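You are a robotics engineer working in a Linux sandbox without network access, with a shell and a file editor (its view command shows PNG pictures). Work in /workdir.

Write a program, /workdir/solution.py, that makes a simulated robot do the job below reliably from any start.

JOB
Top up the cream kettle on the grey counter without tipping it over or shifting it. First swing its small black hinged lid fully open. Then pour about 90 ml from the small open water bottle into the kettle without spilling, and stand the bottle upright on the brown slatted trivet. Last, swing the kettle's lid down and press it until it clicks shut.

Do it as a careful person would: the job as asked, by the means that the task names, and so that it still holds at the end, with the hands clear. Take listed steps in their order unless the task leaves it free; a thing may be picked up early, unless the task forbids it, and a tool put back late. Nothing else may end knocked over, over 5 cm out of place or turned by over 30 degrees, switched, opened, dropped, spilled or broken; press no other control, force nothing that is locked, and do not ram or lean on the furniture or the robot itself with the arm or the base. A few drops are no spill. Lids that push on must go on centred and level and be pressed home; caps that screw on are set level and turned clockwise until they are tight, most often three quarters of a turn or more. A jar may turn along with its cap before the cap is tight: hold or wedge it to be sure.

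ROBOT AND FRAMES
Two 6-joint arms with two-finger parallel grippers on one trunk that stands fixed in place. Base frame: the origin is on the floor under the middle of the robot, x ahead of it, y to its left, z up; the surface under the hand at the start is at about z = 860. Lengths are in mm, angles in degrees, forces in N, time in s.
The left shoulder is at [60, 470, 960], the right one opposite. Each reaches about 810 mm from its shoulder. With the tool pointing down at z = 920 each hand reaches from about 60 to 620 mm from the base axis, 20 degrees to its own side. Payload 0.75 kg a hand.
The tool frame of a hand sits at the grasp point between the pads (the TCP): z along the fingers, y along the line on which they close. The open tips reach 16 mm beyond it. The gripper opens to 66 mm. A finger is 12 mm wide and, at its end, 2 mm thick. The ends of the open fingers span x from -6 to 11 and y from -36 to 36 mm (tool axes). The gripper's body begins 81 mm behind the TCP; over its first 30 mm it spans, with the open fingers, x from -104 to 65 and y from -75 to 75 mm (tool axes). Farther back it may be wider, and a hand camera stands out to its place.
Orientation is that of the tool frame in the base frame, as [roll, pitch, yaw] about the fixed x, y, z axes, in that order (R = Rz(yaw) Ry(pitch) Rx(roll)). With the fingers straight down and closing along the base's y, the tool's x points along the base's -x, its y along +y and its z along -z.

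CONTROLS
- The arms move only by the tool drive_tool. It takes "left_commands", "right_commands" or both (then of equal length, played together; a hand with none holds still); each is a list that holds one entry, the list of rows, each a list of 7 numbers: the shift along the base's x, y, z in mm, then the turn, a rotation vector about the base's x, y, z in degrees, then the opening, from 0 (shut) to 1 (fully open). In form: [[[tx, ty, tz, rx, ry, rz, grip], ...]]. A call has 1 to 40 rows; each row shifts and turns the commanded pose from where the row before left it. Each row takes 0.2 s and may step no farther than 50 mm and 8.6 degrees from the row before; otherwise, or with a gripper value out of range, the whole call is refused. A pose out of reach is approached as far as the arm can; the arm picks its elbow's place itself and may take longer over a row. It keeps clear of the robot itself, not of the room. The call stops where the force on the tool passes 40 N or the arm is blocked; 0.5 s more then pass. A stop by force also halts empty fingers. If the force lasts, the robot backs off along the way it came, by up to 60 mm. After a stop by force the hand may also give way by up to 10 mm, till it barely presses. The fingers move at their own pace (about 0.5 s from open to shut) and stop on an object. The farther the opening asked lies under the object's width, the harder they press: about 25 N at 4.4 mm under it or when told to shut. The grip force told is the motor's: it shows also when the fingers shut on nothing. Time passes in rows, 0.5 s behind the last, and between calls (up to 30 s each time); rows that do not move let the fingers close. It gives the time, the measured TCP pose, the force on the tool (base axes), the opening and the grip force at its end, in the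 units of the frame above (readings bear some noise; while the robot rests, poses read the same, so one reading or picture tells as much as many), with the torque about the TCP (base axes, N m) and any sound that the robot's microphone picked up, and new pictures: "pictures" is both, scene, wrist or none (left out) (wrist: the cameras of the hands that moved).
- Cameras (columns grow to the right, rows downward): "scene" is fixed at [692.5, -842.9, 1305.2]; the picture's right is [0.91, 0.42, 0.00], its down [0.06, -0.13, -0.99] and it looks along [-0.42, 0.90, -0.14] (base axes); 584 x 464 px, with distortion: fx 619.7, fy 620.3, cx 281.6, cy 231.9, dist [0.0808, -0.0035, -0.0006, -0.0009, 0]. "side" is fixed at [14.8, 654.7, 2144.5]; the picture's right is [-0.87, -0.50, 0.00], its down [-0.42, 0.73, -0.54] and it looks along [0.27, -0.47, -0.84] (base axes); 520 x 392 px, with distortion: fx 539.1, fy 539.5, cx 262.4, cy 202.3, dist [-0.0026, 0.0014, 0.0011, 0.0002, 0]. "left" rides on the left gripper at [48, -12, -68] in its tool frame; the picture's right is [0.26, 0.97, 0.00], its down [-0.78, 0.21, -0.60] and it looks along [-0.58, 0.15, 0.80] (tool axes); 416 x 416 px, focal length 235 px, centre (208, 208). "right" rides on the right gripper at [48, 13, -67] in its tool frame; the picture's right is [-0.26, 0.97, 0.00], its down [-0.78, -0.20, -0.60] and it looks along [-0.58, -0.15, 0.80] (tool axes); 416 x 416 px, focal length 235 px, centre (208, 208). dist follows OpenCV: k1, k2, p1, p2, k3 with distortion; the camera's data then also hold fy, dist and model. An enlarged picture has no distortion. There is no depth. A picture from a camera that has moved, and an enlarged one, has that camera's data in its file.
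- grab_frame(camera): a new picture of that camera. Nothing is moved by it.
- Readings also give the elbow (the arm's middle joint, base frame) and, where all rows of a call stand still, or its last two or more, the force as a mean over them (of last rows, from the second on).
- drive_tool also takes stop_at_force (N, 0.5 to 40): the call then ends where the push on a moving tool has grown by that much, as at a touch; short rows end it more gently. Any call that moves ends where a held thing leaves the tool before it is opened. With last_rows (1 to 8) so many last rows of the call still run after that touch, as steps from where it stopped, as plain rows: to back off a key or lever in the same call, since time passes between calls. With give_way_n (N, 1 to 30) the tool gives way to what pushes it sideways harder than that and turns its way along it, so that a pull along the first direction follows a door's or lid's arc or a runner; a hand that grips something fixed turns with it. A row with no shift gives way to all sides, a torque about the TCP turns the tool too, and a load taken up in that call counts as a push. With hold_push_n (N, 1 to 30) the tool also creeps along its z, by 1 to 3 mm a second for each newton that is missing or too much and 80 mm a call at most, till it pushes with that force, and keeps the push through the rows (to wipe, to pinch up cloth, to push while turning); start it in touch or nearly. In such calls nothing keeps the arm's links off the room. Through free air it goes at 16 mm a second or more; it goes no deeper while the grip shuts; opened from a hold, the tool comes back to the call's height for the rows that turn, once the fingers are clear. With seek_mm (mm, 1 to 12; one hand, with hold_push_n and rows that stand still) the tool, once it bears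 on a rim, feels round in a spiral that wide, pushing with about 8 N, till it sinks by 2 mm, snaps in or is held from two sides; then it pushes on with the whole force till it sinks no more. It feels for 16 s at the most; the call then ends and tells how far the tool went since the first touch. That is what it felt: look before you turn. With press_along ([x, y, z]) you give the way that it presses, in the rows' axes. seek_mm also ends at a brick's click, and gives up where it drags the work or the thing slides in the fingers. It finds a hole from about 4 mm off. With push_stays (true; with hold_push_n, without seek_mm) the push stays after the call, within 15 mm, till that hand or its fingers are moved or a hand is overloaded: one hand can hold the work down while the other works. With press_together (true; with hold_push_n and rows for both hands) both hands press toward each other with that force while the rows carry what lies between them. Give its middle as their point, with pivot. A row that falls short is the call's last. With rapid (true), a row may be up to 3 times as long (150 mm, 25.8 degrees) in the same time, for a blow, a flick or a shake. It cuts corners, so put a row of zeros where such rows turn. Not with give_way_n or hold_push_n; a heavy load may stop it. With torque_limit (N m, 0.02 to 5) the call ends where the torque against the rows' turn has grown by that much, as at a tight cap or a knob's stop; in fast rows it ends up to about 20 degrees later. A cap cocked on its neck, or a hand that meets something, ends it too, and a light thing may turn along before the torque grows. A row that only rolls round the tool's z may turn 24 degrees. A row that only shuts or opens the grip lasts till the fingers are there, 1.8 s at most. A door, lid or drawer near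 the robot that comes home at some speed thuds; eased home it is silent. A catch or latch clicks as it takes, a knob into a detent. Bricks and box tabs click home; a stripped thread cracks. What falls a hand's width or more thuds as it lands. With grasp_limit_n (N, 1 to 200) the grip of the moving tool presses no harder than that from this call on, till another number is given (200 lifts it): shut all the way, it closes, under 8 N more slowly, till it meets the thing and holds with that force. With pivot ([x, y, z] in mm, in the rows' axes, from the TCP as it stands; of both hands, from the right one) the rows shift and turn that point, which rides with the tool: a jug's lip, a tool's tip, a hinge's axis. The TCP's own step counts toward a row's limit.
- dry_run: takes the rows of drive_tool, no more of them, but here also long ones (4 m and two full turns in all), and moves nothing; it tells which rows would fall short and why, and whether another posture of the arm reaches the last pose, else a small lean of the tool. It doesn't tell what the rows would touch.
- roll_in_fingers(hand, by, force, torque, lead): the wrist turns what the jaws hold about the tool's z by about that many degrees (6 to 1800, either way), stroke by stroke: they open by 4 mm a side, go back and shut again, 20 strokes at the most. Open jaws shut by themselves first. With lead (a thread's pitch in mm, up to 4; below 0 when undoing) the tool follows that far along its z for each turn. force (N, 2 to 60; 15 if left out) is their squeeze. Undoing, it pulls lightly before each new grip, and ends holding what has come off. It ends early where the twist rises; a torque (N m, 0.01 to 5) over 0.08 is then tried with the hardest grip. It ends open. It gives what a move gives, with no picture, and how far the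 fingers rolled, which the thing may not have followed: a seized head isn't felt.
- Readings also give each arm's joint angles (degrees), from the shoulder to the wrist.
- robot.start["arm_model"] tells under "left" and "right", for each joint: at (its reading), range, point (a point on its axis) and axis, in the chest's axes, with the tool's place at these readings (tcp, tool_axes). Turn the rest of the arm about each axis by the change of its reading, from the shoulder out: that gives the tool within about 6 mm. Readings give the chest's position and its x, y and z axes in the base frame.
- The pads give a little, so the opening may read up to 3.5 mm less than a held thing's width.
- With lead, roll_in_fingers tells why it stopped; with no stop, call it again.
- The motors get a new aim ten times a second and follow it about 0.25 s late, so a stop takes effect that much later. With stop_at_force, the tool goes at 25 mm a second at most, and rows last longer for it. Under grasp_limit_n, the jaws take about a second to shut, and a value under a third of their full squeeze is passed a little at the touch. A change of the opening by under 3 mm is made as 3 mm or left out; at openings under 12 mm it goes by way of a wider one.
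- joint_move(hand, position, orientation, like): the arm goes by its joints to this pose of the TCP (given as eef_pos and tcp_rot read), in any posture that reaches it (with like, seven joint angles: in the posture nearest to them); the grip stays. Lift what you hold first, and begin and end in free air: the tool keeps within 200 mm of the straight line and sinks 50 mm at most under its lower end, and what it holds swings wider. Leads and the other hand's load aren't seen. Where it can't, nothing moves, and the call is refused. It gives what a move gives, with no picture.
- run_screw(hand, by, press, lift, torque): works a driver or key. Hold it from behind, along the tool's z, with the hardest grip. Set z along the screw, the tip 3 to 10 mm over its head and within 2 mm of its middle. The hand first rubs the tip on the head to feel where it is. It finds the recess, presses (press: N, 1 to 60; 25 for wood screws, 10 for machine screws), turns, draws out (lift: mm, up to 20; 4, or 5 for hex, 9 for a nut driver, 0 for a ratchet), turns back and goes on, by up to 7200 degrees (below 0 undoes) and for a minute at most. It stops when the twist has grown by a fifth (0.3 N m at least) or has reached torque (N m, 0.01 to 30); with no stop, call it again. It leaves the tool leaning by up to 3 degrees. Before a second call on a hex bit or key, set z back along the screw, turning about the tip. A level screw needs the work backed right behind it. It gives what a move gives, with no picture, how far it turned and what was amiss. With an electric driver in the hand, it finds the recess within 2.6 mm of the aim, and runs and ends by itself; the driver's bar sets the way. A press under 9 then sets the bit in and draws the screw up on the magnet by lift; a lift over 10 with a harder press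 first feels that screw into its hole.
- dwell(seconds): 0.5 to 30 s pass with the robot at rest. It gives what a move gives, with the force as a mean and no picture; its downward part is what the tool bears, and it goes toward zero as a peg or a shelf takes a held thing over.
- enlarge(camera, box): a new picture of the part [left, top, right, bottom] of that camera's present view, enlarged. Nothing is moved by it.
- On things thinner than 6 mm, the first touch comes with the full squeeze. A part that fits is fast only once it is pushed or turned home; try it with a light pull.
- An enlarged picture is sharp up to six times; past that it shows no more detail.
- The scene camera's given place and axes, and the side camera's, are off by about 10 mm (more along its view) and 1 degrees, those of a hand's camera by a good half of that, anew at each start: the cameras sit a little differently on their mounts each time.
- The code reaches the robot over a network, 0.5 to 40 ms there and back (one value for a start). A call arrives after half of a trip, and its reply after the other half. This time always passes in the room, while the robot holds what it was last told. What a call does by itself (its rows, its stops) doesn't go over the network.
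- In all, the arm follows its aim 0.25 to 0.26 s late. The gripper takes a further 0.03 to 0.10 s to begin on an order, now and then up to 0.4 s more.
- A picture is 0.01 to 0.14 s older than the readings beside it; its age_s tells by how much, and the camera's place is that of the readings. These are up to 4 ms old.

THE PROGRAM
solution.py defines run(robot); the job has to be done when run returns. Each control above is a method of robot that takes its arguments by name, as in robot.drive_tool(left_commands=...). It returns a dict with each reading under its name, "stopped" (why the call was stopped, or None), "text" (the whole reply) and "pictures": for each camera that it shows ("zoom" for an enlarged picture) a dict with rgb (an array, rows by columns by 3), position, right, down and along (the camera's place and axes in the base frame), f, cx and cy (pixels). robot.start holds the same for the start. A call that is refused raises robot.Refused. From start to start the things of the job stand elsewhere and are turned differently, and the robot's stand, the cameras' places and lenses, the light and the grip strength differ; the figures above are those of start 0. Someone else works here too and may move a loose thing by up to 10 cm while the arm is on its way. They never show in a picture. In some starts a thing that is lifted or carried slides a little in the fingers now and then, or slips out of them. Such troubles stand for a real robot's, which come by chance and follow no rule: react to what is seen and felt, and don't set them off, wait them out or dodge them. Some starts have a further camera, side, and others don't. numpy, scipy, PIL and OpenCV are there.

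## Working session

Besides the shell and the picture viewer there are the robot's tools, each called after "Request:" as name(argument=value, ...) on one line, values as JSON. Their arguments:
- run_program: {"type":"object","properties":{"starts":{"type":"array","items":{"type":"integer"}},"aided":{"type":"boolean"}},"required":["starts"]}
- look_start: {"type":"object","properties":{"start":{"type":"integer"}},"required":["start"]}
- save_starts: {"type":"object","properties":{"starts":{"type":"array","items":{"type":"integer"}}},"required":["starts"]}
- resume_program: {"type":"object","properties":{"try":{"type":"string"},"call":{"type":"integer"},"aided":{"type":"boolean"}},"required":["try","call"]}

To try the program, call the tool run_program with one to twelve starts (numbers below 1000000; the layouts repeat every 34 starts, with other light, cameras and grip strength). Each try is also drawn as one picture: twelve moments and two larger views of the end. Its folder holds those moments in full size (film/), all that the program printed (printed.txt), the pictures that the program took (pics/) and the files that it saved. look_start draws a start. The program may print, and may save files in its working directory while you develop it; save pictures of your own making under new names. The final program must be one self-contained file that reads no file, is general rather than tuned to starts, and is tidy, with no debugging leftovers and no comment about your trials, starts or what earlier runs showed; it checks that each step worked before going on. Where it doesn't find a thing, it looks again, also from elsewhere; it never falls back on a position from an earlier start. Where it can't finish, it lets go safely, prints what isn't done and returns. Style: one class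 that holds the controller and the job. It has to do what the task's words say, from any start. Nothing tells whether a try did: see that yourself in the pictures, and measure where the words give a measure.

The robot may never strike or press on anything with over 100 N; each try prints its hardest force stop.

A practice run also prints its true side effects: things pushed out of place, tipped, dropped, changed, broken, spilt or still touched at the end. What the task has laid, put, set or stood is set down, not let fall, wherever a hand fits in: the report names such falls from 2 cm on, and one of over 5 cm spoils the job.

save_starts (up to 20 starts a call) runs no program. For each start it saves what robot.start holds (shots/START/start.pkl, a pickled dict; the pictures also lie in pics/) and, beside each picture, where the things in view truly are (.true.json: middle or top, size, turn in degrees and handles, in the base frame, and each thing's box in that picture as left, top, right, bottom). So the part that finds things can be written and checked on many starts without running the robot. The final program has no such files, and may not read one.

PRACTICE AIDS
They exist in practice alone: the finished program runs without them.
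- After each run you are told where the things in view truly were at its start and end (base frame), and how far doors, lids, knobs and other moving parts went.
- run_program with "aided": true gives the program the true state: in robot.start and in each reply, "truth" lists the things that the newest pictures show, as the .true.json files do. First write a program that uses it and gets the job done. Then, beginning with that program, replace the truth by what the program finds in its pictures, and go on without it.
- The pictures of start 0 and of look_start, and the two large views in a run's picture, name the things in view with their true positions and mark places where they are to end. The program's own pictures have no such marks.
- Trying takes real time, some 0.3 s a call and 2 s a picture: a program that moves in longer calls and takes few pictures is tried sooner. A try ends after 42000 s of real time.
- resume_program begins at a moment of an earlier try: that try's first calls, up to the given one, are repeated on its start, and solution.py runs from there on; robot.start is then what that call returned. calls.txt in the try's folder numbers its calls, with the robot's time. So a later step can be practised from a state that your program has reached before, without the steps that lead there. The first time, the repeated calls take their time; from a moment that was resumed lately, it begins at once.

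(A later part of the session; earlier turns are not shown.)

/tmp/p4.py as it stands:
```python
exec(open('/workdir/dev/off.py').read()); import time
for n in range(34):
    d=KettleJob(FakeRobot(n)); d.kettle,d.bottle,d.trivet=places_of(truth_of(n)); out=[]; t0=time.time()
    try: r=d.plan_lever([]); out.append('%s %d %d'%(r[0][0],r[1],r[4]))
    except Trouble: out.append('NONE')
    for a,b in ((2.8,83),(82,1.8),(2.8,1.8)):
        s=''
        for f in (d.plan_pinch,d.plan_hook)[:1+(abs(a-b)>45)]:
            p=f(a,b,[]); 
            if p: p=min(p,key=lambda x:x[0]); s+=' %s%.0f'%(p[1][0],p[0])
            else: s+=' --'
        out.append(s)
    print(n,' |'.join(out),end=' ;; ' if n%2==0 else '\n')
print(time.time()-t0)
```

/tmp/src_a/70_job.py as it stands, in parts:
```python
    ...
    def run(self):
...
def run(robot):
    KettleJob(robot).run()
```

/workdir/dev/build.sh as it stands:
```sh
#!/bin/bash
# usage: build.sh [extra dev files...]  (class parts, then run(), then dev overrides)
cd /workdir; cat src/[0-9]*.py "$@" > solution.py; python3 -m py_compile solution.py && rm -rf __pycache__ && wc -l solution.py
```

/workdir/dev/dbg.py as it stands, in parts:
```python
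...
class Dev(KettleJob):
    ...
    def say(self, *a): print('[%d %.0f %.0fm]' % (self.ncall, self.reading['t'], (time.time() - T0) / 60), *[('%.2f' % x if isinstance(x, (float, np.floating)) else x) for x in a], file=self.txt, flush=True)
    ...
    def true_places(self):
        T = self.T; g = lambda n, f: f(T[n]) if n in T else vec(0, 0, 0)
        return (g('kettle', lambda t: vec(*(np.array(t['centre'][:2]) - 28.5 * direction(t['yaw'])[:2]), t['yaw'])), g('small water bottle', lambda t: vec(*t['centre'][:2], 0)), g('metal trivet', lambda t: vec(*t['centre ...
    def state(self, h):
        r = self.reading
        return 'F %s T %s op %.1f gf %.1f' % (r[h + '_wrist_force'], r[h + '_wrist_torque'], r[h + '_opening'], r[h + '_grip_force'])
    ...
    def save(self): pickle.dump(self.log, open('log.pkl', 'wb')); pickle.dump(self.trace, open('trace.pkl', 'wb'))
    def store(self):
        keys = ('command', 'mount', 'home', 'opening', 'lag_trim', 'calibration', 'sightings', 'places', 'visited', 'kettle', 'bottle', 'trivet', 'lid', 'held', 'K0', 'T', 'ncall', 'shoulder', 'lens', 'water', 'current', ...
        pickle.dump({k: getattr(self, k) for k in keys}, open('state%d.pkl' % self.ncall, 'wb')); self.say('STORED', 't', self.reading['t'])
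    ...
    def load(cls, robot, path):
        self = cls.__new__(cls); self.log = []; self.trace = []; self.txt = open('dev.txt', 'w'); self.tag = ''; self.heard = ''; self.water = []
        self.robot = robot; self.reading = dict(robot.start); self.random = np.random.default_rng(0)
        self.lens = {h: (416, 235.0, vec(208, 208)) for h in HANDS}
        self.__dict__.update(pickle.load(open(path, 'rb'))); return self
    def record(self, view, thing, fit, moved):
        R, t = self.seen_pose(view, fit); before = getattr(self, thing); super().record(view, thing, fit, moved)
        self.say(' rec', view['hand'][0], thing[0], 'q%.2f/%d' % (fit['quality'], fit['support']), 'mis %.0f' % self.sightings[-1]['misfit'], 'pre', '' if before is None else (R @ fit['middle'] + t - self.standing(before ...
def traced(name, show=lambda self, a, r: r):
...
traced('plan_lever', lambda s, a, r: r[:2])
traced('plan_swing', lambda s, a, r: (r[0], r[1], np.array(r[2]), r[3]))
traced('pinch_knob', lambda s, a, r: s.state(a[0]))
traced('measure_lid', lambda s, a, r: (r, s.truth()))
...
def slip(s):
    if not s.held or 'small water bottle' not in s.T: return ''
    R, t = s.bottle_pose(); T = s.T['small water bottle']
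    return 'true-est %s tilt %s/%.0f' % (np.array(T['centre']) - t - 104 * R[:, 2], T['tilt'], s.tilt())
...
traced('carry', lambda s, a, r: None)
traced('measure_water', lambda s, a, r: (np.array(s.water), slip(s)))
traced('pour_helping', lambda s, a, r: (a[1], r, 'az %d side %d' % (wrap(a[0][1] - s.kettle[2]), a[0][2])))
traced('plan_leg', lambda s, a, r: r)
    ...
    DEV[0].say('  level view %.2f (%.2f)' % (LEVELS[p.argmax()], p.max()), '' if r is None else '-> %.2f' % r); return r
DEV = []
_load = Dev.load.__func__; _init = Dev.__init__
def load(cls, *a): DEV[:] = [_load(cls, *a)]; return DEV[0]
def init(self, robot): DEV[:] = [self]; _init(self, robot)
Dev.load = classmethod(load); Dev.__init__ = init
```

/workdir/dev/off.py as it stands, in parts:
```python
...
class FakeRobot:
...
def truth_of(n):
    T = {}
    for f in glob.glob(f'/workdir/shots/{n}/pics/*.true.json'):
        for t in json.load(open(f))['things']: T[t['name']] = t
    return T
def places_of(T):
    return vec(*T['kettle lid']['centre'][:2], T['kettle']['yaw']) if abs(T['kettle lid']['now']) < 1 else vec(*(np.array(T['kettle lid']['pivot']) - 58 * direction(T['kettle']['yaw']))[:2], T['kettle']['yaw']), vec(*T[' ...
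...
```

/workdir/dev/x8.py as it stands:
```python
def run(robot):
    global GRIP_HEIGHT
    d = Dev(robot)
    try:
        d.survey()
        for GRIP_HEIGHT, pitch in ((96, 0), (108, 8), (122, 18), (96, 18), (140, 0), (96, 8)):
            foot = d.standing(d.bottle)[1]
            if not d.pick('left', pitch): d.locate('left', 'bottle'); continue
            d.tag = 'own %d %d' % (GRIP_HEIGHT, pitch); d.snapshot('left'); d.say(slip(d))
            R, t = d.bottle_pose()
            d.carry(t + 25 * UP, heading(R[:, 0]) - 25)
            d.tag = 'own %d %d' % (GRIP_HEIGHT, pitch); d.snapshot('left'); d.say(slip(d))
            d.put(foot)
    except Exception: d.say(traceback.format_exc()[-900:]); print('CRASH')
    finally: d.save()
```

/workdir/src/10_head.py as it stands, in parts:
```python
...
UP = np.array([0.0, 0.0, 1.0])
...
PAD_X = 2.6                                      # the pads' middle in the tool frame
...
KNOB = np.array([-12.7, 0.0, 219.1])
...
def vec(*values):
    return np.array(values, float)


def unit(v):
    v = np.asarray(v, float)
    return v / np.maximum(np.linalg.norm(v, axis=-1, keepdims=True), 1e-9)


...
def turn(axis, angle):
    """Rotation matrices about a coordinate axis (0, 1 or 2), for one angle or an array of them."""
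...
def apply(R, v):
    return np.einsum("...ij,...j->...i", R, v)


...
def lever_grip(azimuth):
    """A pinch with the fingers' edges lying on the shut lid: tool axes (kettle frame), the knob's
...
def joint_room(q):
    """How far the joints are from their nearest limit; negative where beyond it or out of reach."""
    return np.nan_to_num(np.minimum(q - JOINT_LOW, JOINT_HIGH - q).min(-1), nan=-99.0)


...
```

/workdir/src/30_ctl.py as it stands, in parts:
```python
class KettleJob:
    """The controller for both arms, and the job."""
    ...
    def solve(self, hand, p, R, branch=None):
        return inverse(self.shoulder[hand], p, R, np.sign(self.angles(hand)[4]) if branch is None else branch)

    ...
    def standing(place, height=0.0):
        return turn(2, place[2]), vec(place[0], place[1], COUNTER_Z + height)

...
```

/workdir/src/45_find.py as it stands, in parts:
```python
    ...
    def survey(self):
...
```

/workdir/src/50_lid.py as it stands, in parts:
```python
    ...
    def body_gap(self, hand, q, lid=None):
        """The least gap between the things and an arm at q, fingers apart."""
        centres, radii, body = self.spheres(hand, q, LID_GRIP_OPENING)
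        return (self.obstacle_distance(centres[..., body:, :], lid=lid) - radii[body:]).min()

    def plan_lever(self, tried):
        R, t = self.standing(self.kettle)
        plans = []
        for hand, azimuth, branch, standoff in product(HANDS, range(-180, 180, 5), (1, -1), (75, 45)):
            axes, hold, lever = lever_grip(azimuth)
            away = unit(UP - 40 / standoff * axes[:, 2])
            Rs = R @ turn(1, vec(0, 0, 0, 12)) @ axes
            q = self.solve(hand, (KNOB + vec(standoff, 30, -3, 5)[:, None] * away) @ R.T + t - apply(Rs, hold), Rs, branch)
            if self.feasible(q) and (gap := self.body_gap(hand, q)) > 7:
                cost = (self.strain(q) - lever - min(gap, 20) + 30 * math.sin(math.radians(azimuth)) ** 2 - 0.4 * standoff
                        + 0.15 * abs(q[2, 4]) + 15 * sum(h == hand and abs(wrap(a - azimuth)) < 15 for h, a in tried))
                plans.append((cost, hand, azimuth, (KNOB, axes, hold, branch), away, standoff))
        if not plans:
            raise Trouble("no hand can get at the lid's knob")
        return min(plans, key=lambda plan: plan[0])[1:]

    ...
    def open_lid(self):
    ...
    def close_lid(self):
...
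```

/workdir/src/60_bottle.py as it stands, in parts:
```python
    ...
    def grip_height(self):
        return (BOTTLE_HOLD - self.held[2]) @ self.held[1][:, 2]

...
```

```bash
cd /workdir; cat > /tmp/q6.py <<'E'
exec(open('/workdir/dev/off.py').read())
for n in (3,21):
  d=KettleJob(FakeRobot(n)); d.kettle,d.bottle,d.trivet=places_of(truth_of(n)); R,t=d.standing(d.kettle); print(n)
  for az in list(range(-150,-85,10))+list(range(90,155,10)):
    axes,hold,lever=lever_grip(az); away=unit(UP-40/45*axes[:,2]); Rs=R@turn(1,vec(0,0,0,12))@axes
    for br in (1,-1):
        q=d.solve('right',(KNOB+vec(45,30,-3,5)[:,None]*away)@R.T+t-apply(Rs,hold),Rs,br)
        if np.isfinite(q).any(): print(az,br,'lever %.0f'%lever,'q3',q[:,2].round(),'q5',q[:,4].round(),'room',joint_room(q).round(),'gap %.0f'%d.body_gap('right',np.nan_to_num(q[2])))
E
python3 /tmp/q6.py
```

```text
3
-150 1 lever 33 q3 [102. 101.  99. 105.] q5 [19. 19. 20. 31.] room [59. 56. 51. 23.] gap -6
-150 -1 lever 33 q3 [102. 101.  99. 105.] q5 [-19. -19. -20. -31.] room [59. 54. 43. 10.] gap -6
-140 1 lever 30 q3 [ 97.  97.  96. 101.] q5 [33. 32. 31. 37.] room [56. 54. 49. 47.] gap -4
-140 -1 lever 30 q3 [ 97.  97.  96. 101.] q5 [-33. -32. -31. -37.] room [56. 54. 49. 26.] gap -4
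-130 1 lever 26 q3 [90. 90. 90. 94.] q5 [46. 45. 43. 45.] room [51. 49. 45. 46.] gap -3
-130 -1 lever 26 q3 [90. 90. 90. 94.] q5 [-46. -45. -43. -45.] room [51. 49. 45. 37.] gap -3
-120 1 lever 20 q3 [81. 81. 82. 86.] q5 [59. 58. 55. 55.] room [45. 44. 41. 42.] gap -1
-120 -1 lever 20 q3 [81. 81. 82. 86.] q5 [-59. -58. -55. -55.] room [41. 42. 41. 42.] gap -1
-110 1 lever 16 q3 [69. 70. 71. 76.] q5 [71. 70. 67. 65.] room [38. 37. 35. 37.] gap 1
-110 -1 lever 16 q3 [69. 70. 71. 76.] q5 [-71. -70. -67. -65.] room [29. 30. 33. 35.] gap 1
-100 1 lever 14 q3 [53. 55. 57. 63.] q5 [82. 81. 77. 74.] room [29. 29. 27. 30.] gap 4
-100 -1 lever 14 q3 [53. 55. 57. 63.] q5 [-82. -81. -77. -74.] room [18. 19. 23. 26.] gap 4
-90 1 lever 12 q3 [26. 31. 39. 47.] q5 [96. 94. 90. 86.] room [ 6. 11. 18. 22.] gap 6
-90 -1 lever 12 q3 [26. 31. 39. 47.] q5 [-96. -94. -90. -86.] room [ 4.  6. 10. 14.] gap 6
90 1 lever 12 q3 [nan nan nan nan] q5 [nan nan nan nan] room [-99. -99. -99. -99.] gap 184
90 -1 lever 12 q3 [nan nan nan nan] q5 [nan nan nan nan] room [-99. -99. -99. -99.] gap 184
100 1 lever 14 q3 [nan nan nan nan] q5 [nan nan nan nan] room [-99. -99. -99. -99.] gap 184
100 -1 lever 14 q3 [nan nan nan nan] q5 [nan nan nan nan] room [-99. -99. -99. -99.] gap 184
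110 1 lever 16 q3 [nan nan nan nan] q5 [nan nan nan nan] room [-99. -99. -99. -99.] gap 184
110 -1 lever 16 q3 [nan nan nan nan] q5 [nan nan nan nan] room [-99. -99. -99. -99.] gap 184
120 1 lever 20 q3 [nan nan 29. 39.] q5 [nan nan 96. 93.] room [-99. -99.   9.  15.] gap 13
120 -1 lever 20 q3 [nan nan 29. 39.] q5 [ nan  nan -96. -93.] room [-99. -99.   4.   7.] gap 13
130 1 lever 26 q3 [47. 49. 53. 59.] q5 [88. 87. 84. 83.] room [24. 24. 24. 25.] gap 17
130 -1 lever 26 q3 [47. 49. 53. 59.] q5 [-88. -87. -84. -83.] room [12. 13. 16. 17.] gap 17
140 1 lever 30 q3 [65. 66. 67. 72.] q5 [76. 75. 72. 73.] room [34. 34. 32. 32.] gap 9
140 -1 lever 30 q3 [65. 66. 67. 72.] q5 [-76. -75. -72. -73.] room [24. 25. 28. 27.] gap 9
150 1 lever 33 q3 [77. 78. 78. 83.] q5 [65. 63. 61. 64.] room [42. 41. 38. 37.] gap 8
150 -1 lever 33 q3 [77. 78. 78. 83.] q5 [-65. -63. -61. -64.] room [35. 37. 38. 36.] gap 8
21
-150 1 lever 33 q3 [102. 102. 101. 106.] q5 [34. 33. 32. 40.] room [59. 57. 52. 43.] gap -6
-150 -1 lever 33 q3 [102. 102. 101. 106.] q5 [-34. -33. -32. -40.] room [59. 57. 52. 25.] gap -6
-140 1 lever 30 q3 [ 95.  95.  95. 100.] q5 [47. 46. 44. 48.] room [54. 53. 49. 48.] gap -4
-140 -1 lever 30 q3 [ 95.  95.  95. 100.] q5 [-47. -46. -44. -48.] room [53. 53. 49. 34.] gap -4
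-130 1 lever 26 q3 [87. 87. 87. 92.] q5 [59. 58. 55. 57.] room [49. 47. 44. 44.] gap -3
-130 -1 lever 26 q3 [87. 87. 87. 92.] q5 [-59. -58. -55. -57.] room [41. 42. 44. 41.] gap -3
-120 1 lever 20 q3 [76. 77. 78. 83.] q5 [71. 70. 67. 66.] room [42. 41. 38. 39.] gap -1
-120 -1 lever 20 q3 [76. 77. 78. 83.] q5 [-71. -70. -67. -66.] room [29. 30. 33. 34.] gap -1
-110 1 lever 16 q3 [62. 64. 66. 71.] q5 [83. 81. 78. 76.] room [34. 33. 32. 34.] gap 1
-110 -1 lever 16 q3 [62. 64. 66. 71.] q5 [-83. -81. -78. -76.] room [17. 19. 22. 24.] gap 1
-100 1 lever 14 q3 [43. 46. 51. 57.] q5 [94. 92. 88. 85.] room [23. 24. 24. 27.] gap 4
-100 -1 lever 14 q3 [43. 46. 51. 57.] q5 [-94. -92. -88. -85.] room [ 6.  8. 12. 15.] gap 4
-90 1 lever 12 q3 [nan nan 28. 37.] q5 [ nan  nan 101.  97.] room [-99. -99.   8.  17.] gap 6
-90 -1 lever 12 q3 [nan nan 28. 37.] q5 [  nan   nan -101.  -97.] room [-99. -99.  -1.   3.] gap 6
90 1 lever 12 q3 [nan nan nan nan] q5 [nan nan nan nan] room [-99. -99. -99. -99.] gap 184
90 -1 lever 12 q3 [nan nan nan nan] q5 [nan nan nan nan] room [-99. -99. -99. -99.] gap 184
100 1 lever 14 q3 [nan nan nan 22.] q5 [ nan  nan  nan 103.] room [-99. -99. -99.   2.] gap 184
100 -1 lever 14 q3 [nan nan nan 22.] q5 [  nan   nan   nan -103.] room [-99. -99. -99.  -3.] gap 184
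110 1 lever 16 q3 [29. 34. 43. 49.] q5 [100.  99.  95.  92.] room [ 9. 14. 19. 21.] gap 25
110 -1 lever 16 q3 [29. 34. 43. 49.] q5 [-100.  -99.  -95.  -92.] room [-0.  1.  5.  8.] gap 25
120 1 lever 20 q3 [55. 57. 60. 66.] q5 [88. 87. 83. 82.] room [29. 29. 28. 29.] gap 23
120 -1 lever 20 q3 [55. 57. 60. 66.] q5 [-88. -87. -83. -82.] room [12. 13. 17. 18.] gap 23
130 1 lever 26 q3 [70. 72. 73. 78.] q5 [77. 75. 72. 73.] room [38. 37. 35. 36.] gap 18
130 -1 lever 26 q3 [70. 72. 73. 78.] q5 [-77. -75. -72. -73.] room [23. 25. 28. 27.] gap 18
140 1 lever 30 q3 [82. 83. 84. 88.] q5 [65. 64. 61. 64.] room [46. 44. 41. 41.] gap 9
140 -1 lever 30 q3 [82. 83. 84. 88.] q5 [-65. -64. -61. -64.] room [35. 36. 39. 36.] gap 9
150 1 lever 33 q3 [92. 92. 92. 97.] q5 [53. 52. 50. 55.] room [52. 50. 46. 45.] gap 8
150 -1 lever 33 q3 [92. 92. 92. 97.] q5 [-53. -52. -50. -55.] room [47. 48. 46. 39.] gap 8
```

```bash
cd /workdir; sed -i 's/vec(0, 0, 0, 12)) @ axes/vec(0, 0, 0, 10)) @ axes/; s/(gap := self.body_gap(hand, q)) > 7:/(gap := self.body_gap(hand, q)) > 2:/; s/- lever - min(gap, 20) + 30/- lever - np.interp(gap, (2, 8, 20), (-10, 8, 20)) + 30/' src/50_lid.py; python3 /tmp/p4.py | sed 's/|[^;]*//g' | tr '\n' ' '
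python3 - <<'E'
s=open('/workdir/dev/dbg.py').read()
s=s.replace("traced('plan_swing', lambda s, a, r: (r[0], r[1], np.array(r[2]), r[3]))\n","""traced('pinch_lid', lambda s, a, r: (a[0], s.state(a[0])))
traced('hook_lid', lambda s, a, r: (a[0], a[2][0][:, 2], a[3][1], a[4], s.state(a[0])))
traced('check_hold', lambda s, a, r: ('SLID to', s.grip_height(), slip(s)) if r else None)
traced('let_go', lambda s, a, r: None)
""")
s=s.replace("traced('pour_helping', lambda s, a, r: (a[1], r,","traced('pour_helping', lambda s, a, r: (a[1], s.tilts[-1],")
s=s.replace("traced('measure_water', lambda s, a, r: (np.array","traced('measure_water', lambda s, a, r: (r, np.array")
s=s.replace("'current', 'overview')","'current', 'overview', 'tilts')").replace("self.water = []\n","self.water = []; self.tilts = []\n")
s=s.replace("DEV = []","""DEV = []
_slide, _lidv = slide_in_view, lid_in_view
def slide_in_view(*a):
    r = _slide(*a)
    if r[0] < 0.75 or abs(r[1]) > 2.6: DEV[0].say('  slide view', *r)
    return r
def lid_in_view(*a):
    r = _lidv(*a); DEV[0].say('  lid view', *r); return r""")
s=s.replace("'err', getattr(self, thing) - self.true_places()[thing == 'bottle'] if self.T else ''","('err', getattr(self, thing) - self.true_places()[thing == 'bottle']) if self.T else getattr(self, thing)")
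open('/workdir/dev/dbg.py','w').write(s)
open('/workdir/dev/x9.py','w').write('''def run(robot):
    d = Dev(robot)
    try:
        d.survey(); d.store(); d.open_lid(); d.store(); d.close_lid()
    except Exception: d.say(traceback.format_exc()[-900:]); print('CRASH')
    finally: d.save()
''')
E
dev/build.sh dev/dbg.py dev/x9.py
```

```text
0 r 15 75 ;; 1 r -125 75  2 r -45 75 ;; 3 r 135 45  4 r -120 75 ;; 5 r 5 75  6 r 130 75 ;; 7 r -15 75  8 r -10 75 ;; 9 r 30 75  10 r -20 75 ;; 11 r 0 75  12 r -125 75 ;; 13 r -125 75  14 r -125 75 ;; 15 l 15 75  16 r -125 75 ;; 17 l -20 75  18 r -35 75 ;; 19 r -125 75  20 r -5 75 ;; 21 r 130 75  22 l 45 75 ;; 23 l 125 75  24 l 10 75 ;; 25 r -20 75  26 r 130 75 ;; 27 r -125 75  28 l 35 75 ;; 29 r -45 75  30 r 10 75 ;; 31 r -15 75  32 r -5 75 ;; 33 r -15 75  1.9118313789367676 1989 solution.py
```

Request:
run_program(starts=[39,45,54,64,37,52,57,81], aided=true)

```text
start 39: the program ran to its end; ended at 229 s after 172 calls; force stops 1, the hardest at 40 N; side effects: spilled 40 ml or g; kettle was pushed out of place; something was spilt; picture: runs/024_start39/film.png
truly, at the start (base frame, mm): kettle lid middle [532.0, -242.0, 1059.0], turned to -0.0 degrees (shut 0.0, open 82.0); small water bottle middle [475.0, 46.0, 964.0], turned 9.0 degrees; kettle middle [560.0, -240.0, 958.0], turned 6.0 degrees; metal trivet middle [334.0, 282.0, 864.0], turned 147.0 degrees; paper cup middle [410.0, 500.0, 890.0], turned 0.0 degrees; bottle cap middle [550.0, 635.0, 1159.0], turned -10.0 degrees; plastic beaker middle [550.0, 635.0, 1145.0], turned 5.0 degrees; tall water bottle middle [550.0, 635.0, 1006.0], turned -10.0 degrees; bottle cap middle [585.0, 750.0, 1174.0], turned -40.0 degrees; washing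 machine power button middle [309.0, 522.0, 760.0], slid to -0.0 (shut 0.0, open 2.0); washing machine start button middle [309.0, 417.0, 760.0], slid to -0.0 (shut 0.0, open 2.0); kettle switch middle [595.0, -333.0, 882.0], turned to -0.0 degrees (shut 0.0, open 14.0); coffee cup middle [576.0, -660.0, 888.0], turned -110.0 degrees; washing machine program dial middle [301.0, 677.0, 776.0], turned to -0.0 degrees (shut 0.0, open 315.0); grey-capped bottle middle [585.0, 750.0, 1014.0], turned -40.0 degrees; left hot plate heat dial middle [653.0, -485.0, 903.0], turned to 210.0 degrees (shut 210.0, open 0.0)
truly, at the end (base frame, mm): kettle lid middle [419.0, -337.0, 1059.0], turned to -0.0 degrees (shut 0.0, open 82.0); small water bottle middle [475.0, 46.0, 964.0], turned 9.0 degrees; kettle middle [446.0, -346.0, 958.0], turned -18.0 degrees; metal trivet middle [334.0, 282.0, 864.0], turned 147.0 degrees; paper cup middle [410.0, 500.0, 890.0], turned 0.0 degrees; bottle cap middle [550.0, 635.0, 1159.0], turned -10.0 degrees; plastic beaker middle [550.0, 635.0, 1145.0], turned 5.0 degrees; kettle switch middle [439.0, -445.0, 882.0], turned to 0.0 degrees (shut 0.0, open 14.0); tall water bottle middle [550.0, 635.0, 1006.0], turned -10.0 degrees; bottle cap middle [585.0, 750.0, 1174.0], turned -40.0 degrees; washing machine start button middle [309.0, 417.0, 760.0], slid to -0.0 (shut 0.0, open 2.0); coffee cup middle [576.0, -660.0, 888.0], turned -110.0 degrees; grey-capped bottle middle [585.0, 750.0, 1014.0], turned -40.0 degrees; left hot plate heat dial middle [653.0, -485.0, 903.0], turned to 210.0 degrees (shut 210.0, open 0.0)
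truly, parts that move: kettle lid turns from 0 (shut) to 82 (open) degrees: -0 at the start, -0 to 82 on the way, -0 at the end; washing machine power button slides from 0 (shut) to 2 (open) mm: -0 at the start, -0 to -0 on the way, -0 at the end; washing machine start button slides from 0 (shut) to 2 (open) mm: -0 at the start, -0 to -0 on the way, -0 at the end; kettle switch turns from 0 (shut) to 14 (open) degrees: -0 at the start, -0 to -0 on the way, 0 at the end; washing machine program dial turns from 0 (shut) to 315 (open) degrees: -0 at the start, -0 to -0 on the way, -0 at the end; left hot plate heat dial turns from 210 (shut) to 0 (open) degrees: 210 at the start, 210 to 210 on the way, 210 at the end; right hot plate heat dial turns from 210 (shut) to 0 (open) degrees: 210 at the start, 210 to 210 on the way, 210 at the end; pale wall cupboard door turns from 0 (shut) to 100 (open) degrees: 0 at the start, 0 to 0 on the way, 0 at the end

start 45: the program ran to its end; ended at 222 s after 153 calls; force stops 0; side effects: kettle was pushed out of place; picture: runs/024_start45/film.png
truly, at the start (base frame, mm): kettle lid middle [485.0, -219.0, 1059.0], turned to -0.0 degrees (shut 0.0, open 82.0); small water bottle middle [464.0, 23.0, 964.0], turned 106.0 degrees; kettle middle [512.0, -212.0, 958.0], turned 17.0 degrees; metal trivet middle [336.0, 199.0, 864.0], turned 115.0 degrees; paper cup middle [410.0, 600.0, 890.0], turned 0.0 degrees; plastic beaker middle [550.0, 735.0, 1145.0], turned 5.0 degrees; coffee cup middle [576.0, -560.0, 888.0], turned -110.0 degrees; washing machine start button middle [309.0, 517.0, 760.0], slid to -0.0 (shut 0.0, open 2.0); tall water bottle middle [550.0, 735.0, 1006.0], turned -10.0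 degrees; coffee pot middle [539.0, -722.0, 918.0], turned -110.0 degrees; bottle cap middle [600.0, 330.0, 867.0], turned 0.0 degrees; left hot plate heat dial middle [653.0, -385.0, 903.0], turned to 210.0 degrees (shut 210.0, open 0.0)
truly, at the end (base frame, mm): kettle lid middle [299.0, -332.0, 1062.0], turned to 2.9 degrees (shut 0.0, open 82.0); small water bottle middle [464.0, 23.0, 964.0], turned 106.0 degrees; kettle middle [323.0, -317.0, 958.0], turned 32.0 degrees; metal trivet middle [336.0, 199.0, 864.0], turned 115.0 degrees; coffee cup middle [576.0, -560.0, 888.0], turned -110.0 degrees; paper cup middle [410.0, 600.0, 890.0], turned 0.0 degrees; left hot plate heat dial middle [653.0, -385.0, 903.0], turned to 210.0 degrees (shut 210.0, open 0.0); coffee pot middle [539.0, -722.0, 918.0], turned -110.0 degrees; plastic beaker middle [550.0, 735.0, 1145.0], turned 5.0 degrees; right hot plate heat dial middle [653.0, -615.0, 903.0], turned to 210.0 degrees (shut 210.0, open 0.0); tall water bottle middle [550.0, 735.0, 1006.0], turned -10.0 degrees; bottle cap middle [600.0, 330.0, 867.0], turned 0.0 degrees
truly, parts that move: kettle lid turns from 0 (shut) to 82 (open) degrees: -0 at the start, -0 to 4.9 on the way, 2.9 at the end; washing machine start button slides from 0 (shut) to 2 (open) mm: -0 at the start, -0 to -0 on the way, -0 at the end; left hot plate heat dial turns from 210 (shut) to 0 (open) degrees: 210 at the start, 210 to 210 on the way, 210 at the end; kettle switch turns from 0 (shut) to 14 (open) degrees: -0 at the start, -0 to -0 on the way, 0 at the end; right hot plate heat dial turns from 210 (shut) to 0 (open) degrees: 210 at the start, 210 to 210 on the way, 210 at the end
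CRASH

start 54: the program ran to its end; ended at 166 s after 115 calls; force stops 3, the hardest at 40 N; side effects: kettle tipped; spilled 494 ml or g; kettle was pushed out of place; kettle was dropped, not set down; something was spilt; picture: runs/024_start54/film.png
truly, at the start (base frame, mm): kettle lid middle [602.0, -180.0, 1059.0], turned to -0.0 degrees (shut 0.0, open 82.0); small water bottle middle [625.0, 3.0, 964.0], turned 108.0 degrees; kettle middle [629.0, -172.0, 958.0], turned 18.0 degrees; metal trivet middle [544.0, 217.0, 864.0], turned 34.0 degrees; paper cup middle [510.0, 500.0, 890.0], turned 0.0 degrees; bottle cap middle [650.0, 635.0, 1159.0], turned -10.0 degrees; plastic beaker middle [650.0, 635.0, 1145.0], turned 5.0 degrees; washing machine power button middle [409.0, 522.0, 760.0], slid to -0.0 (shut 0.0, open 2.0); washing machine start button middle [409.0, 417.0, 760.0], slid to -0.0 (shut 0.0, open 2.0); tall water bottle middle [650.0, 635.0, 1006.0], turned -10.0 degrees; washing machine program dial middle [401.0, 677.0, 776.0], turned to -0.0 degrees (shut 0.0, open 315.0)
truly, at the end (base frame, mm): kettle lid middle [228.0, -136.0, 886.0], turned to 82.0 degrees (shut 0.0, open 82.0); small water bottle middle [625.0, 3.0, 964.0], turned 108.0 degrees; kettle middle [367.0, -209.0, 915.0], turned 66.0 degrees; metal trivet middle [544.0, 217.0, 864.0], turned 34.0 degrees; kettle switch middle [451.0, -175.0, 1001.0], turned to -0.0 degrees (shut 0.0, open 14.0); paper cup middle [510.0, 500.0, 890.0], turned 0.0 degrees; bottle cap middle [650.0, 635.0, 1159.0], turned -10.0 degrees; plastic beaker middle [650.0, 635.0, 1145.0], turned 5.0 degrees; tall water bottle middle [650.0, 635.0, 1006.0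], turned -10.0 degrees
truly, parts that move: kettle lid turns from 0 (shut) to 82 (open) degrees: -0 at the start, -0 to 82 on the way, 82 at the end; washing machine power button slides from 0 (shut) to 2 (open) mm: -0 at the start, -0 to -0 on the way, -0 at the end; washing machine start button slides from 0 (shut) to 2 (open) mm: -0 at the start, -0 to -0 on the way, -0 at the end; washing machine program dial turns from 0 (shut) to 315 (open) degrees: -0 at the start, -0 to -0 on the way, -0 at the end; left hot plate heat dial turns from 210 (shut) to 0 (open) degrees: 210 at the start, 210 to 210 on the way, 210 at the end; kettle switch turns from 0 (shut) to 14 (open) degrees: -0 at the start, -0 to -0 on the way, -0 at the end; right hot plate heat dial turns from 210 (shut) to 0 (open) degrees: 210 at the start, 210 to 210 on the way, 210 at the end; near wall cupboard door turns from 0 (shut) to 100 (open) degrees: 0 at the start, 0 to 0 on the way, 0 at the end
CRASH

start 64: the program ran to its end; ended at 223 s after 145 calls; force stops 1, the hardest at 40 N; side effects: kettle tipped; spilled 3 ml or g; kettle was pushed out of place; kettle is still touched; something was spilt; picture: runs/024_start64/film.png
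truly, at the start (base frame, mm): kettle lid middle [542.0, -264.0, 1059.0], turned to -0.0 degrees (shut 0.0, open 82.0); small water bottle middle [524.0, 69.0, 964.0], turned 79.0 degrees; kettle middle [570.0, -266.0, 958.0], turned -4.0 degrees; metal trivet middle [467.0, 252.0, 864.0], turned -37.0 degrees; paper cup middle [460.0, 550.0, 890.0], turned 0.0 degrees; bottle cap middle [600.0, 685.0, 1159.0], turned -10.0 degrees; plastic beaker middle [600.0, 685.0, 1145.0], turned 5.0 degrees; washing machine start button middle [359.0, 467.0, 760.0], slid to -0.0 (shut 0.0, open 2.0); tall water bottle middle [600.0, 685.0, 1006.0], turned -10.0 degrees; kettle switch middle [588.0, -364.0, 882.0], turned to -0.0 degrees (shut 0.0, open 14.0); washing machine power button middle [359.0, 572.0, 760.0], slid to -0.0 (shut 0.0, open 2.0); coffee cup middle [626.0, -610.0, 888.0], turned -110.0 degrees
truly, at the end (base frame, mm): kettle lid middle [135.0, -368.0, 981.0], turned to 2.9 degrees (shut 0.0, open 82.0); small water bottle middle [524.0, 69.0, 964.0], turned 79.0 degrees; kettle middle [227.0, -365.0, 926.0], turned 9.0 degrees; metal trivet middle [467.0, 252.0, 864.0], turned -37.0 degrees; paper cup middle [460.0, 550.0, 890.0], turned 0.0 degrees; bottle cap middle [600.0, 685.0, 1159.0], turned -10.0 degrees; plastic beaker middle [600.0, 685.0, 1145.0], turned 5.0 degrees; coffee pot middle [589.0, -772.0, 918.0], turned -110.0 degrees; coffee cup middle [626.0, -610.0, 888.0], turned -110.0 degrees; tall water bottle middle [600.0, 685.0, 1006.0], turned -10.0 degrees; wide glazed door handle middle [495.0, -968.0, 994.0], turned to -0.0 degrees (shut 0.0, open 35.0); right hot plate heat dial middle [703.0, -665.0, 903.0], turned to 210.0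 degrees (shut 210.0, open 0.0)
truly, parts that move: kettle lid turns from 0 (shut) to 82 (open) degrees: -0 at the start, -0 to 5.8 on the way, 2.9 at the end; washing machine start button slides from 0 (shut) to 2 (open) mm: -0 at the start, -0 to -0 on the way, -0 at the end; kettle switch turns from 0 (shut) to 14 (open) degrees: -0 at the start, -0 to -0 on the way, -0 at the end; washing machine power button slides from 0 (shut) to 2 (open) mm: -0 at the start, -0 to -0 on the way, -0 at the end; left hot plate heat dial turns from 210 (shut) to 0 (open) degrees: 210 at the start, 210 to 210 on the way, 210 at the end; right hot plate heat dial turns from 210 (shut) to 0 (open) degrees: 210 at the start, 210 to 210 on the way, 210 at the end; near wall cupboard door turns from 0 (shut) to 100 (open) degrees: 0 at the start, 0 to 0 on the way, 0 at the end; wide glazed door handle turns from 0 (shut) to 35 (open) degrees: -0 at the start, -0 to -0 on the way, -0 at the end
CRASH

start 37: the program ran to its end; ended at 75 s after 51 calls; force stops 0; side effects: none; picture: runs/024_start37/film.png
truly, at the start (base frame, mm): kettle lid middle [620.0, -317.0, 1059.0], turned to -0.0 degrees (shut 0.0, open 82.0); small water bottle middle [530.0, -128.0, 964.0], turned 148.0 degrees; kettle middle [592.0, -316.0, 958.0], turned 178.0 degrees; metal trivet middle [418.0, 187.0, 864.0], turned 40.0 degrees; paper cup middle [460.0, 450.0, 890.0], turned 0.0 degrees; bottle cap middle [600.0, 585.0, 1159.0], turned -10.0 degrees; plastic beaker middle [600.0, 585.0, 1145.0], turned 5.0 degrees; tall water bottle middle [600.0, 585.0, 1006.0], turned -10.0 degrees; washing machine power button middle [359.0, 472.0, 760.0], slid to -0.0 (shut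 0.0, open 2.0); bottle cap middle [635.0, 700.0, 1174.0], turned -40.0 degrees; washing machine start button middle [359.0, 367.0, 760.0], slid to -0.0 (shut 0.0, open 2.0); washing machine program dial middle [351.0, 627.0, 776.0], turned to -0.0 degrees (shut 0.0, open 315.0); grey-capped bottle middle [635.0, 700.0, 1014.0], turned -40.0 degrees
truly, at the end (base frame, mm): kettle lid middle [620.0, -317.0, 1059.0], turned to -0.0 degrees (shut 0.0, open 82.0); small water bottle middle [530.0, -128.0, 964.0], turned 148.0 degrees; kettle middle [592.0, -316.0, 958.0], turned 178.0 degrees; metal trivet middle [418.0, 187.0, 864.0], turned 40.0 degrees; bottle cap middle [650.0, 180.0, 867.0], turned 0.0 degrees
truly, parts that move: kettle lid turns from 0 (shut) to 82 (open) degrees: -0 at the start, -0 to -0 on the way, -0 at the end; washing machine power button slides from 0 (shut) to 2 (open) mm: -0 at the start, -0 to -0 on the way, -0 at the end; washing machine start button slides from 0 (shut) to 2 (open) mm: -0 at the start, -0 to -0 on the way, -0 at the end; washing machine program dial turns from 0 (shut) to 315 (open) degrees: -0 at the start, -0 to -0 on the way, -0 at the end; kettle switch turns from 0 (shut) to 14 (open) degrees: -0 at the start, -0 to -0 on the way, -0 at the end; left hot plate heat dial turns from 210 (shut) to 0 (open) degrees: 210 at the start, 210 to 210 on the way, 210 at the end; pale wall cupboard door turns from 0 (shut) to 100 (open) degrees: 0 at the start, 0 to 0 on the way, 0 at the end
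CRASH

start 52: the program ran to its end; ended at 339 s after 228 calls; force stops 0; side effects: none; picture: runs/024_start52/film.png
truly, at the start (base frame, mm): kettle lid middle [562.0, -55.0, 1059.0], turned to -0.0 degrees (shut 0.0, open 82.0); small water bottle middle [421.0, 60.0, 964.0], turned 141.0 degrees; kettle middle [563.0, -27.0, 958.0], turned 90.0 degrees; metal trivet middle [405.0, 265.0, 864.0], turned -33.0 degrees; paper cup middle [410.0, 550.0, 890.0], turned 0.0 degrees; bottle cap middle [550.0, 685.0, 1159.0], turned -10.0 degrees; plastic beaker middle [550.0, 685.0, 1145.0], turned 5.0 degrees; tall water bottle middle [550.0, 685.0, 1006.0], turned -10.0 degrees; washing machine start button middle [309.0, 467.0, 760.0], slid to -0.0 (shut 0.0, open 2.0); coffee cup middle [576.0, -610.0, 888.0], turned -110.0 degrees; bottle cap middle [585.0, 800.0, 1174.0], turned -40.0 degrees; left hot plate heat dial middle [653.0, -435.0, 903.0], turned to 210.0 degrees (shut 210.0, open 0.0); coffee pot middle [539.0, -772.0, 918.0], turned -110.0 degrees
truly, at the end (base frame, mm): kettle lid middle [544.0, -50.0, 1062.0], turned to 2.9 degrees (shut 0.0, open 82.0); small water bottle middle [421.0, 60.0, 964.0], turned 141.0 degrees; kettle middle [554.0, -24.0, 958.0], turned 71.0 degrees; metal trivet middle [405.0, 265.0, 864.0], turned -33.0 degrees; coffee cup middle [576.0, -610.0, 888.0], turned -110.0 degrees; left hot plate heat dial middle [653.0, -435.0, 903.0], turned to 210.0 degrees (shut 210.0, open 0.0); kettle switch middle [653.0, -32.0, 882.0], turned to 0.0 degrees (shut 0.0, open 14.0)
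truly, parts that move: kettle lid turns from 0 (shut) to 82 (open) degrees: -0 at the start, -0 to 16.8 on the way, 2.9 at the end; washing machine start button slides from 0 (shut) to 2 (open) mm: -0 at the start, -0 to -0 on the way, -0 at the end; left hot plate heat dial turns from 210 (shut) to 0 (open) degrees: 210 at the start, 210 to 210 on the way, 210 at the end; kettle switch turns from 0 (shut) to 14 (open) degrees: -0 at the start, -0 to -0 on the way, 0 at the end; near wall cupboard door turns from 0 (shut) to 100 (open) degrees: 0 at the start, 0 to 0 on the way, 0 at the end; right hot plate heat dial turns from 210 (shut) to 0 (open) degrees: 210 at the start, 210 to 210 on the way, 210 at the end
CRASH

start 57: the program ran to its end; ended at 200 s after 147 calls; force stops 0; side effects: none; picture: runs/024_start57/film.png
truly, at the start (base frame, mm): kettle lid middle [504.0, 7.0, 1059.0], turned to -0.0 degrees (shut 0.0, open 82.0); small water bottle middle [303.0, 177.0, 964.0], turned -71.0 degrees; kettle middle [478.0, -3.0, 958.0], turned -157.0 degrees; metal trivet middle [332.0, 434.0, 864.0], turned 156.0 degrees; paper cup middle [360.0, 650.0, 890.0], turned 0.0 degrees; coffee cup middle [526.0, -510.0, 888.0], turned -110.0 degrees; coffee pot middle [489.0, -672.0, 918.0], turned -110.0 degrees; bottle cap middle [500.0, 785.0, 1159.0], turned -10.0 degrees; plastic beaker middle [500.0, 785.0, 1145.0], turned 5.0 degrees; bottle cap middle [550.0, 380.0, 867.0], turned 0.0 degrees; right hot plate heat dial middle [603.0, -565.0, 903.0], turned to 210.0 degrees (shut 210.0, open 0.0); tall water bottle middle [500.0, 785.0, 1006.0], turned -10.0 degrees; left hot plate heat dial middle [603.0, -335.0, 903.0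], turned to 210.0 degrees (shut 210.0, open 0.0); wide glazed door handle middle [395.0, -868.0, 994.0], turned to -0.0 degrees (shut 0.0, open 35.0)
truly, at the end (base frame, mm): kettle lid middle [505.0, 6.0, 1059.0], turned to -0.0 degrees (shut 0.0, open 82.0); small water bottle middle [303.0, 177.0, 964.0], turned -71.0 degrees; kettle middle [479.0, -4.0, 958.0], turned -157.0 degrees; metal trivet middle [332.0, 434.0, 864.0], turned 156.0 degrees; paper cup middle [360.0, 650.0, 890.0], turned 0.0 degrees; coffee cup middle [526.0, -510.0, 888.0], turned -110.0 degrees; coffee pot middle [489.0, -672.0, 918.0], turned -110.0 degrees; bottle cap middle [500.0, 785.0, 1159.0], turned -10.0 degrees; plastic beaker middle [500.0, 785.0, 1145.0], turned 5.0 degrees; bottle cap middle [550.0, 380.0, 867.0], turned 0.0 degrees; right hot plate heat dial middle [603.0, -565.0, 903.0], turned to 210.0 degrees (shut 210.0, open 0.0); left hot plate heat dial middle [603.0, -335.0, 903.0], turned to 210.0 degrees (shut 210.0, open 0.0); tall water bottle middle [500.0, 785.0, 1006.0], turned -10.0 degrees; wide glazed door handle middle [395.0, -868.0, 994.0], turned to -0.0 degrees (shut 0.0, open 35.0)
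truly, parts that move: kettle lid turns from 0 (shut) to 82 (open) degrees: -0 at the start, -0 to 82 on the way, -0 at the end; right hot plate heat dial turns from 210 (shut) to 0 (open) degrees: 210 at the start, 210 to 210 on the way, 210 at the end; left hot plate heat dial turns from 210 (shut) to 0 (open) degrees: 210 at the start, 210 to 210 on the way, 210 at the end; wide glazed door handle turns from 0 (shut) to 35 (open) degrees: -0 at the start, -0 to -0 on the way, -0 at the end; kettle switch turns from 0 (shut) to 14 (open) degrees: -0 at the start, -0 to -0 on the way, 0 at the end; near wall cupboard door turns from 0 (shut) to 100 (open) degrees: 0 at the start, 0 to 0 on the way, 0 at the end; counter top drawer slides from 0 (shut) to 384 (open) mm: 0 at the start, 0 to 0 on the way, 0 at the end

start 81: the program ran to its end; ended at 188 s after 131 calls; force stops 0; side effects: none; picture: runs/024_start81/film.png
truly, at the start (base frame, mm): kettle lid middle [395.0, -136.0, 1059.0], turned to -0.0 degrees (shut 0.0, open 82.0); small water bottle middle [459.0, 32.0, 964.0], turned 1.0 degrees; kettle middle [369.0, -147.0, 958.0], turned -156.0 degrees; metal trivet middle [399.0, 201.0, 864.0], turned 37.0 degrees; paper cup middle [360.0, 550.0, 890.0], turned 0.0 degrees; bottle cap middle [500.0, 685.0, 1159.0], turned -10.0 degrees; plastic beaker middle [500.0, 685.0, 1145.0], turned 5.0 degrees; tall water bottle middle [500.0, 685.0, 1006.0], turned -10.0 degrees; coffee cup middle [526.0, -610.0, 888.0], turned -110.0 degrees; left hot plate heat dial middle [603.0, -435.0, 903.0], turned to 210.0 degrees (shut 210.0, open 0.0); coffee pot middle [489.0, -772.0, 918.0], turned -110.0 degrees; bottle cap middle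 [550.0, 280.0, 867.0], turned 0.0 degrees; grey-capped bottle middle [535.0, 800.0, 1014.0], turned -40.0 degrees; right hot plate heat dial middle [603.0, -665.0, 903.0], turned to 210.0 degrees (shut 210.0, open 0.0)
truly, at the end (base frame, mm): kettle lid middle [395.0, -136.0, 1059.0], turned to -0.0 degrees (shut 0.0, open 82.0); small water bottle middle [459.0, 32.0, 964.0], turned 1.0 degrees; kettle middle [369.0, -147.0, 958.0], turned -156.0 degrees; metal trivet middle [399.0, 201.0, 864.0], turned 37.0 degrees; paper cup middle [360.0, 550.0, 890.0], turned 0.0 degrees; bottle cap middle [500.0, 685.0, 1159.0], turned -10.0 degrees; plastic beaker middle [500.0, 685.0, 1145.0], turned 5.0 degrees; tall water bottle middle [500.0, 685.0, 1006.0], turned -10.0 degrees; coffee cup middle [526.0, -610.0, 888.0], turned -110.0 degrees; left hot plate heat dial middle [603.0, -435.0, 903.0], turned to 210.0 degrees (shut 210.0, open 0.0); coffee pot middle [489.0, -772.0, 918.0], turned -110.0 degrees; bottle cap middle [550.0, 280.0, 867.0], turned 0.0 degrees; right hot plate heat dial middle [603.0, -665.0, 903.0], turned to 210.0 degrees (shut 210.0, open 0.0); grey-capped bottle middle [535.0, 800.0, 1014.0], turned -40.0 degrees
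truly, parts that move: kettle lid turns from 0 (shut) to 82 (open) degrees: -0 at the start, -0 to 81.9 on the way, -0 at the end; left hot plate heat dial turns from 210 (shut) to 0 (open) degrees: 210 at the start, 210 to 210 on the way, 210 at the end; right hot plate heat dial turns from 210 (shut) to 0 (open) degrees: 210 at the start, 210 to 210 on the way, 210 at the end; kettle switch turns from 0 (shut) to 14 (open) degrees: -0 at the start, -0 to -0 on the way, 0 at the end; near wall cupboard door turns from 0 (shut) to 100 (open) degrees: 0 at the start, 0 to 0 on the way, 0 at the end; washing machine program dial turns from 0 (shut) to 315 (open) degrees: -0 at the start, -0 to -0 on the way, -0 at the end
```

```bash
cd /workdir; for s in 39 45 52; do echo "== $s"; grep -v ' rec ' runs/024_start$s/dev.txt | sed -n '/survey/,$p' | cut -c1-150 | head -22; done; echo; tail -7 runs/024_start37/dev.txt | cut -c1-150
```

```text
== 39
[57 80 5m] survey [ 0.2 -0.1  0.   1.2 -0.1  0.9] [ 0.7  0.1 -0.  -0.7 -3.  -4.6] TRUE lid -0.0 kshift [0. 0. 0.] tilt 0
[57 80 5m] STORED t 79.90
[57 80 5m] plan_lever right 5
[65 88 6m] close_in [-0.1 -0.5  0.2]
[72 96 6m] pinch_knob F [-3.2, -1.7, 5.6] T [-0.02, -0.13, 0.04] op 17.3 gf 33.2
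[85 110 7m]   lid view 0.84 2.25
[85 110 7m] measure_lid 2.25 TRUE lid 2.9 kshift [-2.  0.  0.] tilt 0
[93 119 8m] close_in [0.2 0.5 0.8]
[98 132 9m] SLOW drive_tool wall 41 sim 8.5 
[100 136 9m] hook_lid right [ 0.8  0.  -0.6] -33.00 1 F [20.3, 12.8, -7.5] T [0.17, -0.34, 0.26] op 65.9 gf 0.3
[101 137 11m] SLOW joint_move wall 133 sim 1.3 
[101 137 11m] STOP joint_move stopped (right hand): the force on the tool passed its limit at 40 N (the readings are fro
[102 139 15m] SLOW joint_move wall 194 sim 1.2 
[103 140 15m] SLOW joint_move wall 55 sim 1.1 
[107 143 16m]   lid view 0.63 2.00
[109 146 17m]   lid view 0.92 2.75
[109 146 17m] measure_lid 2.51 TRUE lid 2.9 kshift [-112.6  -93.7  -25. ] tilt 0
[122 160 18m] close_in [ 0.2 -0.   0.8]
[126 165 18m] pinch_knob F [-5.4, -3.2, 4.6] T [0.04, -0.08, -0.17] op 22.6 gf 33.4
[127 172 19m] SLOW drive_tool wall 47 sim 6.1 
[131 177 20m] pinch_lid right F [-11.4, 4.7, -0.3] T [-0.21, 0.12, -0.27] op 65.7 gf 0.1
[136 185 20m]   lid view 0.33 86.00
== 45
[57 83 5m] survey [ 0.9 -0.   0.3 -1.6 -0.2 -2.8] [-0.7 -0.1 -0.1  1.9 -0.7 -0.9] TRUE lid -0.0 kshift [0. 0. 0.] tilt 0
[57 83 5m] STORED t 83.30
[57 83 5m] plan_lever right 0
[64 90 6m] close_in [-0.5  0.8  0.4]
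[71 99 6m] pinch_knob F [1.7, 2.9, 7.5] T [0.02, 0.0, -0.34] op 16.9 gf 27.4
[84 114 7m]   lid view 0.75 2.75
[84 114 7m] measure_lid 2.75 TRUE lid 2.9 kshift [-1.  0.  0.] tilt 0
[92 123 8m] close_in [0.4 0.6 1.8]
[95 134 9m] SLOW drive_tool wall 41 sim 8.6 
[97 138 9m] hook_lid right [ 0.8  0.  -0.6] -33.00 1 F [19.7, 13.9, -7.1] T [0.15, -0.41, 0.29] op 66.0 gf 0.3
[98 140 11m] SLOW joint_move wall 93 sim 1.6 
[99 141 12m] SLOW joint_move wall 97 sim 1.7 
[101 143 12m]   lid view 0.74 2.00
[103 146 13m]   lid view 0.73 1.50
[108 154 13m]   lid view 0.57 2.00
[110 156 13m]   lid view 0.91 3.75
[110 156 13m] measure_lid 2.53 TRUE lid 2.9 kshift [-47.4 -13.2   9. ] tilt 0
[118 166 14m] close_in [ 1.3 -0.7  1.4]
[126 181 15m] SLOW drive_tool wall 38 sim 8.6 
[128 186 16m] hook_lid right [ 0.8  0.  -0.6] 33.00 1 F [16.6, 9.6, -4.4] T [0.11, -0.39, 0.16] op 66.0 gf 0.5
[129 187 17m] SLOW joint_move wall 63 sim 1.1 
[130 189 18m] SLOW joint_move wall 73 sim 2.0 
== 52
[54 78 5m] survey [-0.4  0.2  0.1  1.7 -0.4 -0.9] [ 1.3  0.4 -0.3 -3.7 -0.7 -4.9] TRUE lid -0.0 kshift [0. 0. 0.] tilt 0
[54 78 5m] STORED t 78.10
[54 78 5m] plan_lever right -35
[64 87 5m] close_in [ 0.3 -0.5 -0.2]
[68 93 6m] pinch_knob F [2.0, -0.7, 7.2] T [0.22, 0.16, -0.02] op 16.6 gf 33.2
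[80 106 7m]   lid view 0.87 2.00
[83 110 7m]   lid view 0.57 2.25
[86 113 7m]   lid view 0.85 2.25
[86 113 7m] measure_lid 2.15 TRUE lid 2.9 kshift [-1. -2. -2.] tilt 0
[97 128 8m] close_in [-0.6 -1.1 -0.5]
[105 144 9m] SLOW drive_tool wall 35 sim 8.6 
[107 149 10m] hook_lid right [ 0.7 -0.3 -0.6] -33.00 -1 F [13.6, 5.3, 2.5] T [-0.27, -0.07, -0.26] op 65.6 gf 0.1
[112 154 10m]   lid view 0.64 2.00
[114 156 10m]   lid view 0.66 2.50
[114 156 10m] measure_lid 2.26 TRUE lid 2.9 kshift [-5.  -0.8 -6. ] tilt 0
[122 166 11m] close_in [-4.7 -0.4  1.2]
[128 180 12m] SLOW drive_tool wall 37 sim 8.7 
[130 185 12m] hook_lid right [ 0.7 -0.3 -0.6] 33.00 1 F [12.9, 5.9, 2.8] T [-0.26, 0.01, -0.27] op 65.6 gf 0.2
[133 188 12m]   lid view 0.66 3.50
[133 188 12m] measure_lid 3.50 TRUE lid 2.9 kshift [-11.9   0.6 -12. ] tilt 0
[141 200 13m] close_in [-10.1   2.    0.8]
[149 215 14m] SLOW drive_tool wall 38 sim 8.5 

  File "solution.py", line 1268, in survey
    self.find_bottle("left")
    ~~~~~~~~~~~~~~~~^^^^^^^^
  File "solution.py", line 1246, in find_bottle
    raise Trouble("the bottle was not found")
<run_path>.Trouble: the bottle was not found
```

```bash
cd /workdir; cat > /tmp/h1.py <<'E'
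exec(open('/workdir/dev/off.py').read())
run=sys.argv[1]; T=pickle.load(open(f'/workdir/runs/{run}/trace.pkl','rb')); L=pickle.load(open(f'/workdir/runs/{run}/log.pkl','rb')); n0,n1=map(int,sys.argv[2:4])
for e in T:
    if e['tag']=='hook_lid' and n0<=e['n']<=n1:
        K=[l['kettle'] for l in L if l['n']<=e['n']][-1]; R,t=KettleJob.standing(K); p,A=e['pose']; tip=min((p+A@vec(PAD_X,s*e['op']/2,16.7) for s in(1,-1)),key=lambda x:x[2])
        print(e['n'],'tip',((tip-t)@R).round(1),'pitch %.0f'%np.degrees(np.arcsin(-A[2,2])),'F',(np.array(e['F'])@R).round(),'q3 %.0f'%e['q'][2],bool(e['stopped']))
E
python3 /tmp/h1.py 024_start39 0 125;  python3 /tmp/h1.py 024_start45 0 105
```

```text
94 tip [-91.1   1.5 169.8] pitch 38 F [-13.  -6.  -4.] q3 112 False
95 tip [-90.5  -1.4 168.3] pitch 38 F [ 2. -1.  5.] q3 112 False
96 tip [-92.7  -0.5 165.7] pitch 38 F [10.  8.  3.] q3 112 False
97 tip [-91.9   0.2 166.9] pitch 38 F [12.  8.  4.] q3 112 False
99 tip [ 14.4   2.  217.8] pitch 26 F [-13.  -4.   1.] q3 95 False
100 tip [-33.4   2.3 219.4] pitch 29 F [22. 10. -8.] q3 101 False
93 tip [-92.4  -0.  168.7] pitch 38 F [-13.  -5.  -6.] q3 121 False
94 tip [-91.3   1.  168. ] pitch 38 F [-13.  -4.  -5.] q3 120 False
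96 tip [ 14.7   2.4 218.5] pitch 26 F [-1.  3. 11.] q3 104 False
97 tip [-32.5   2.3 221.1] pitch 29 F [23.  8. -7.] q3 110 False
```

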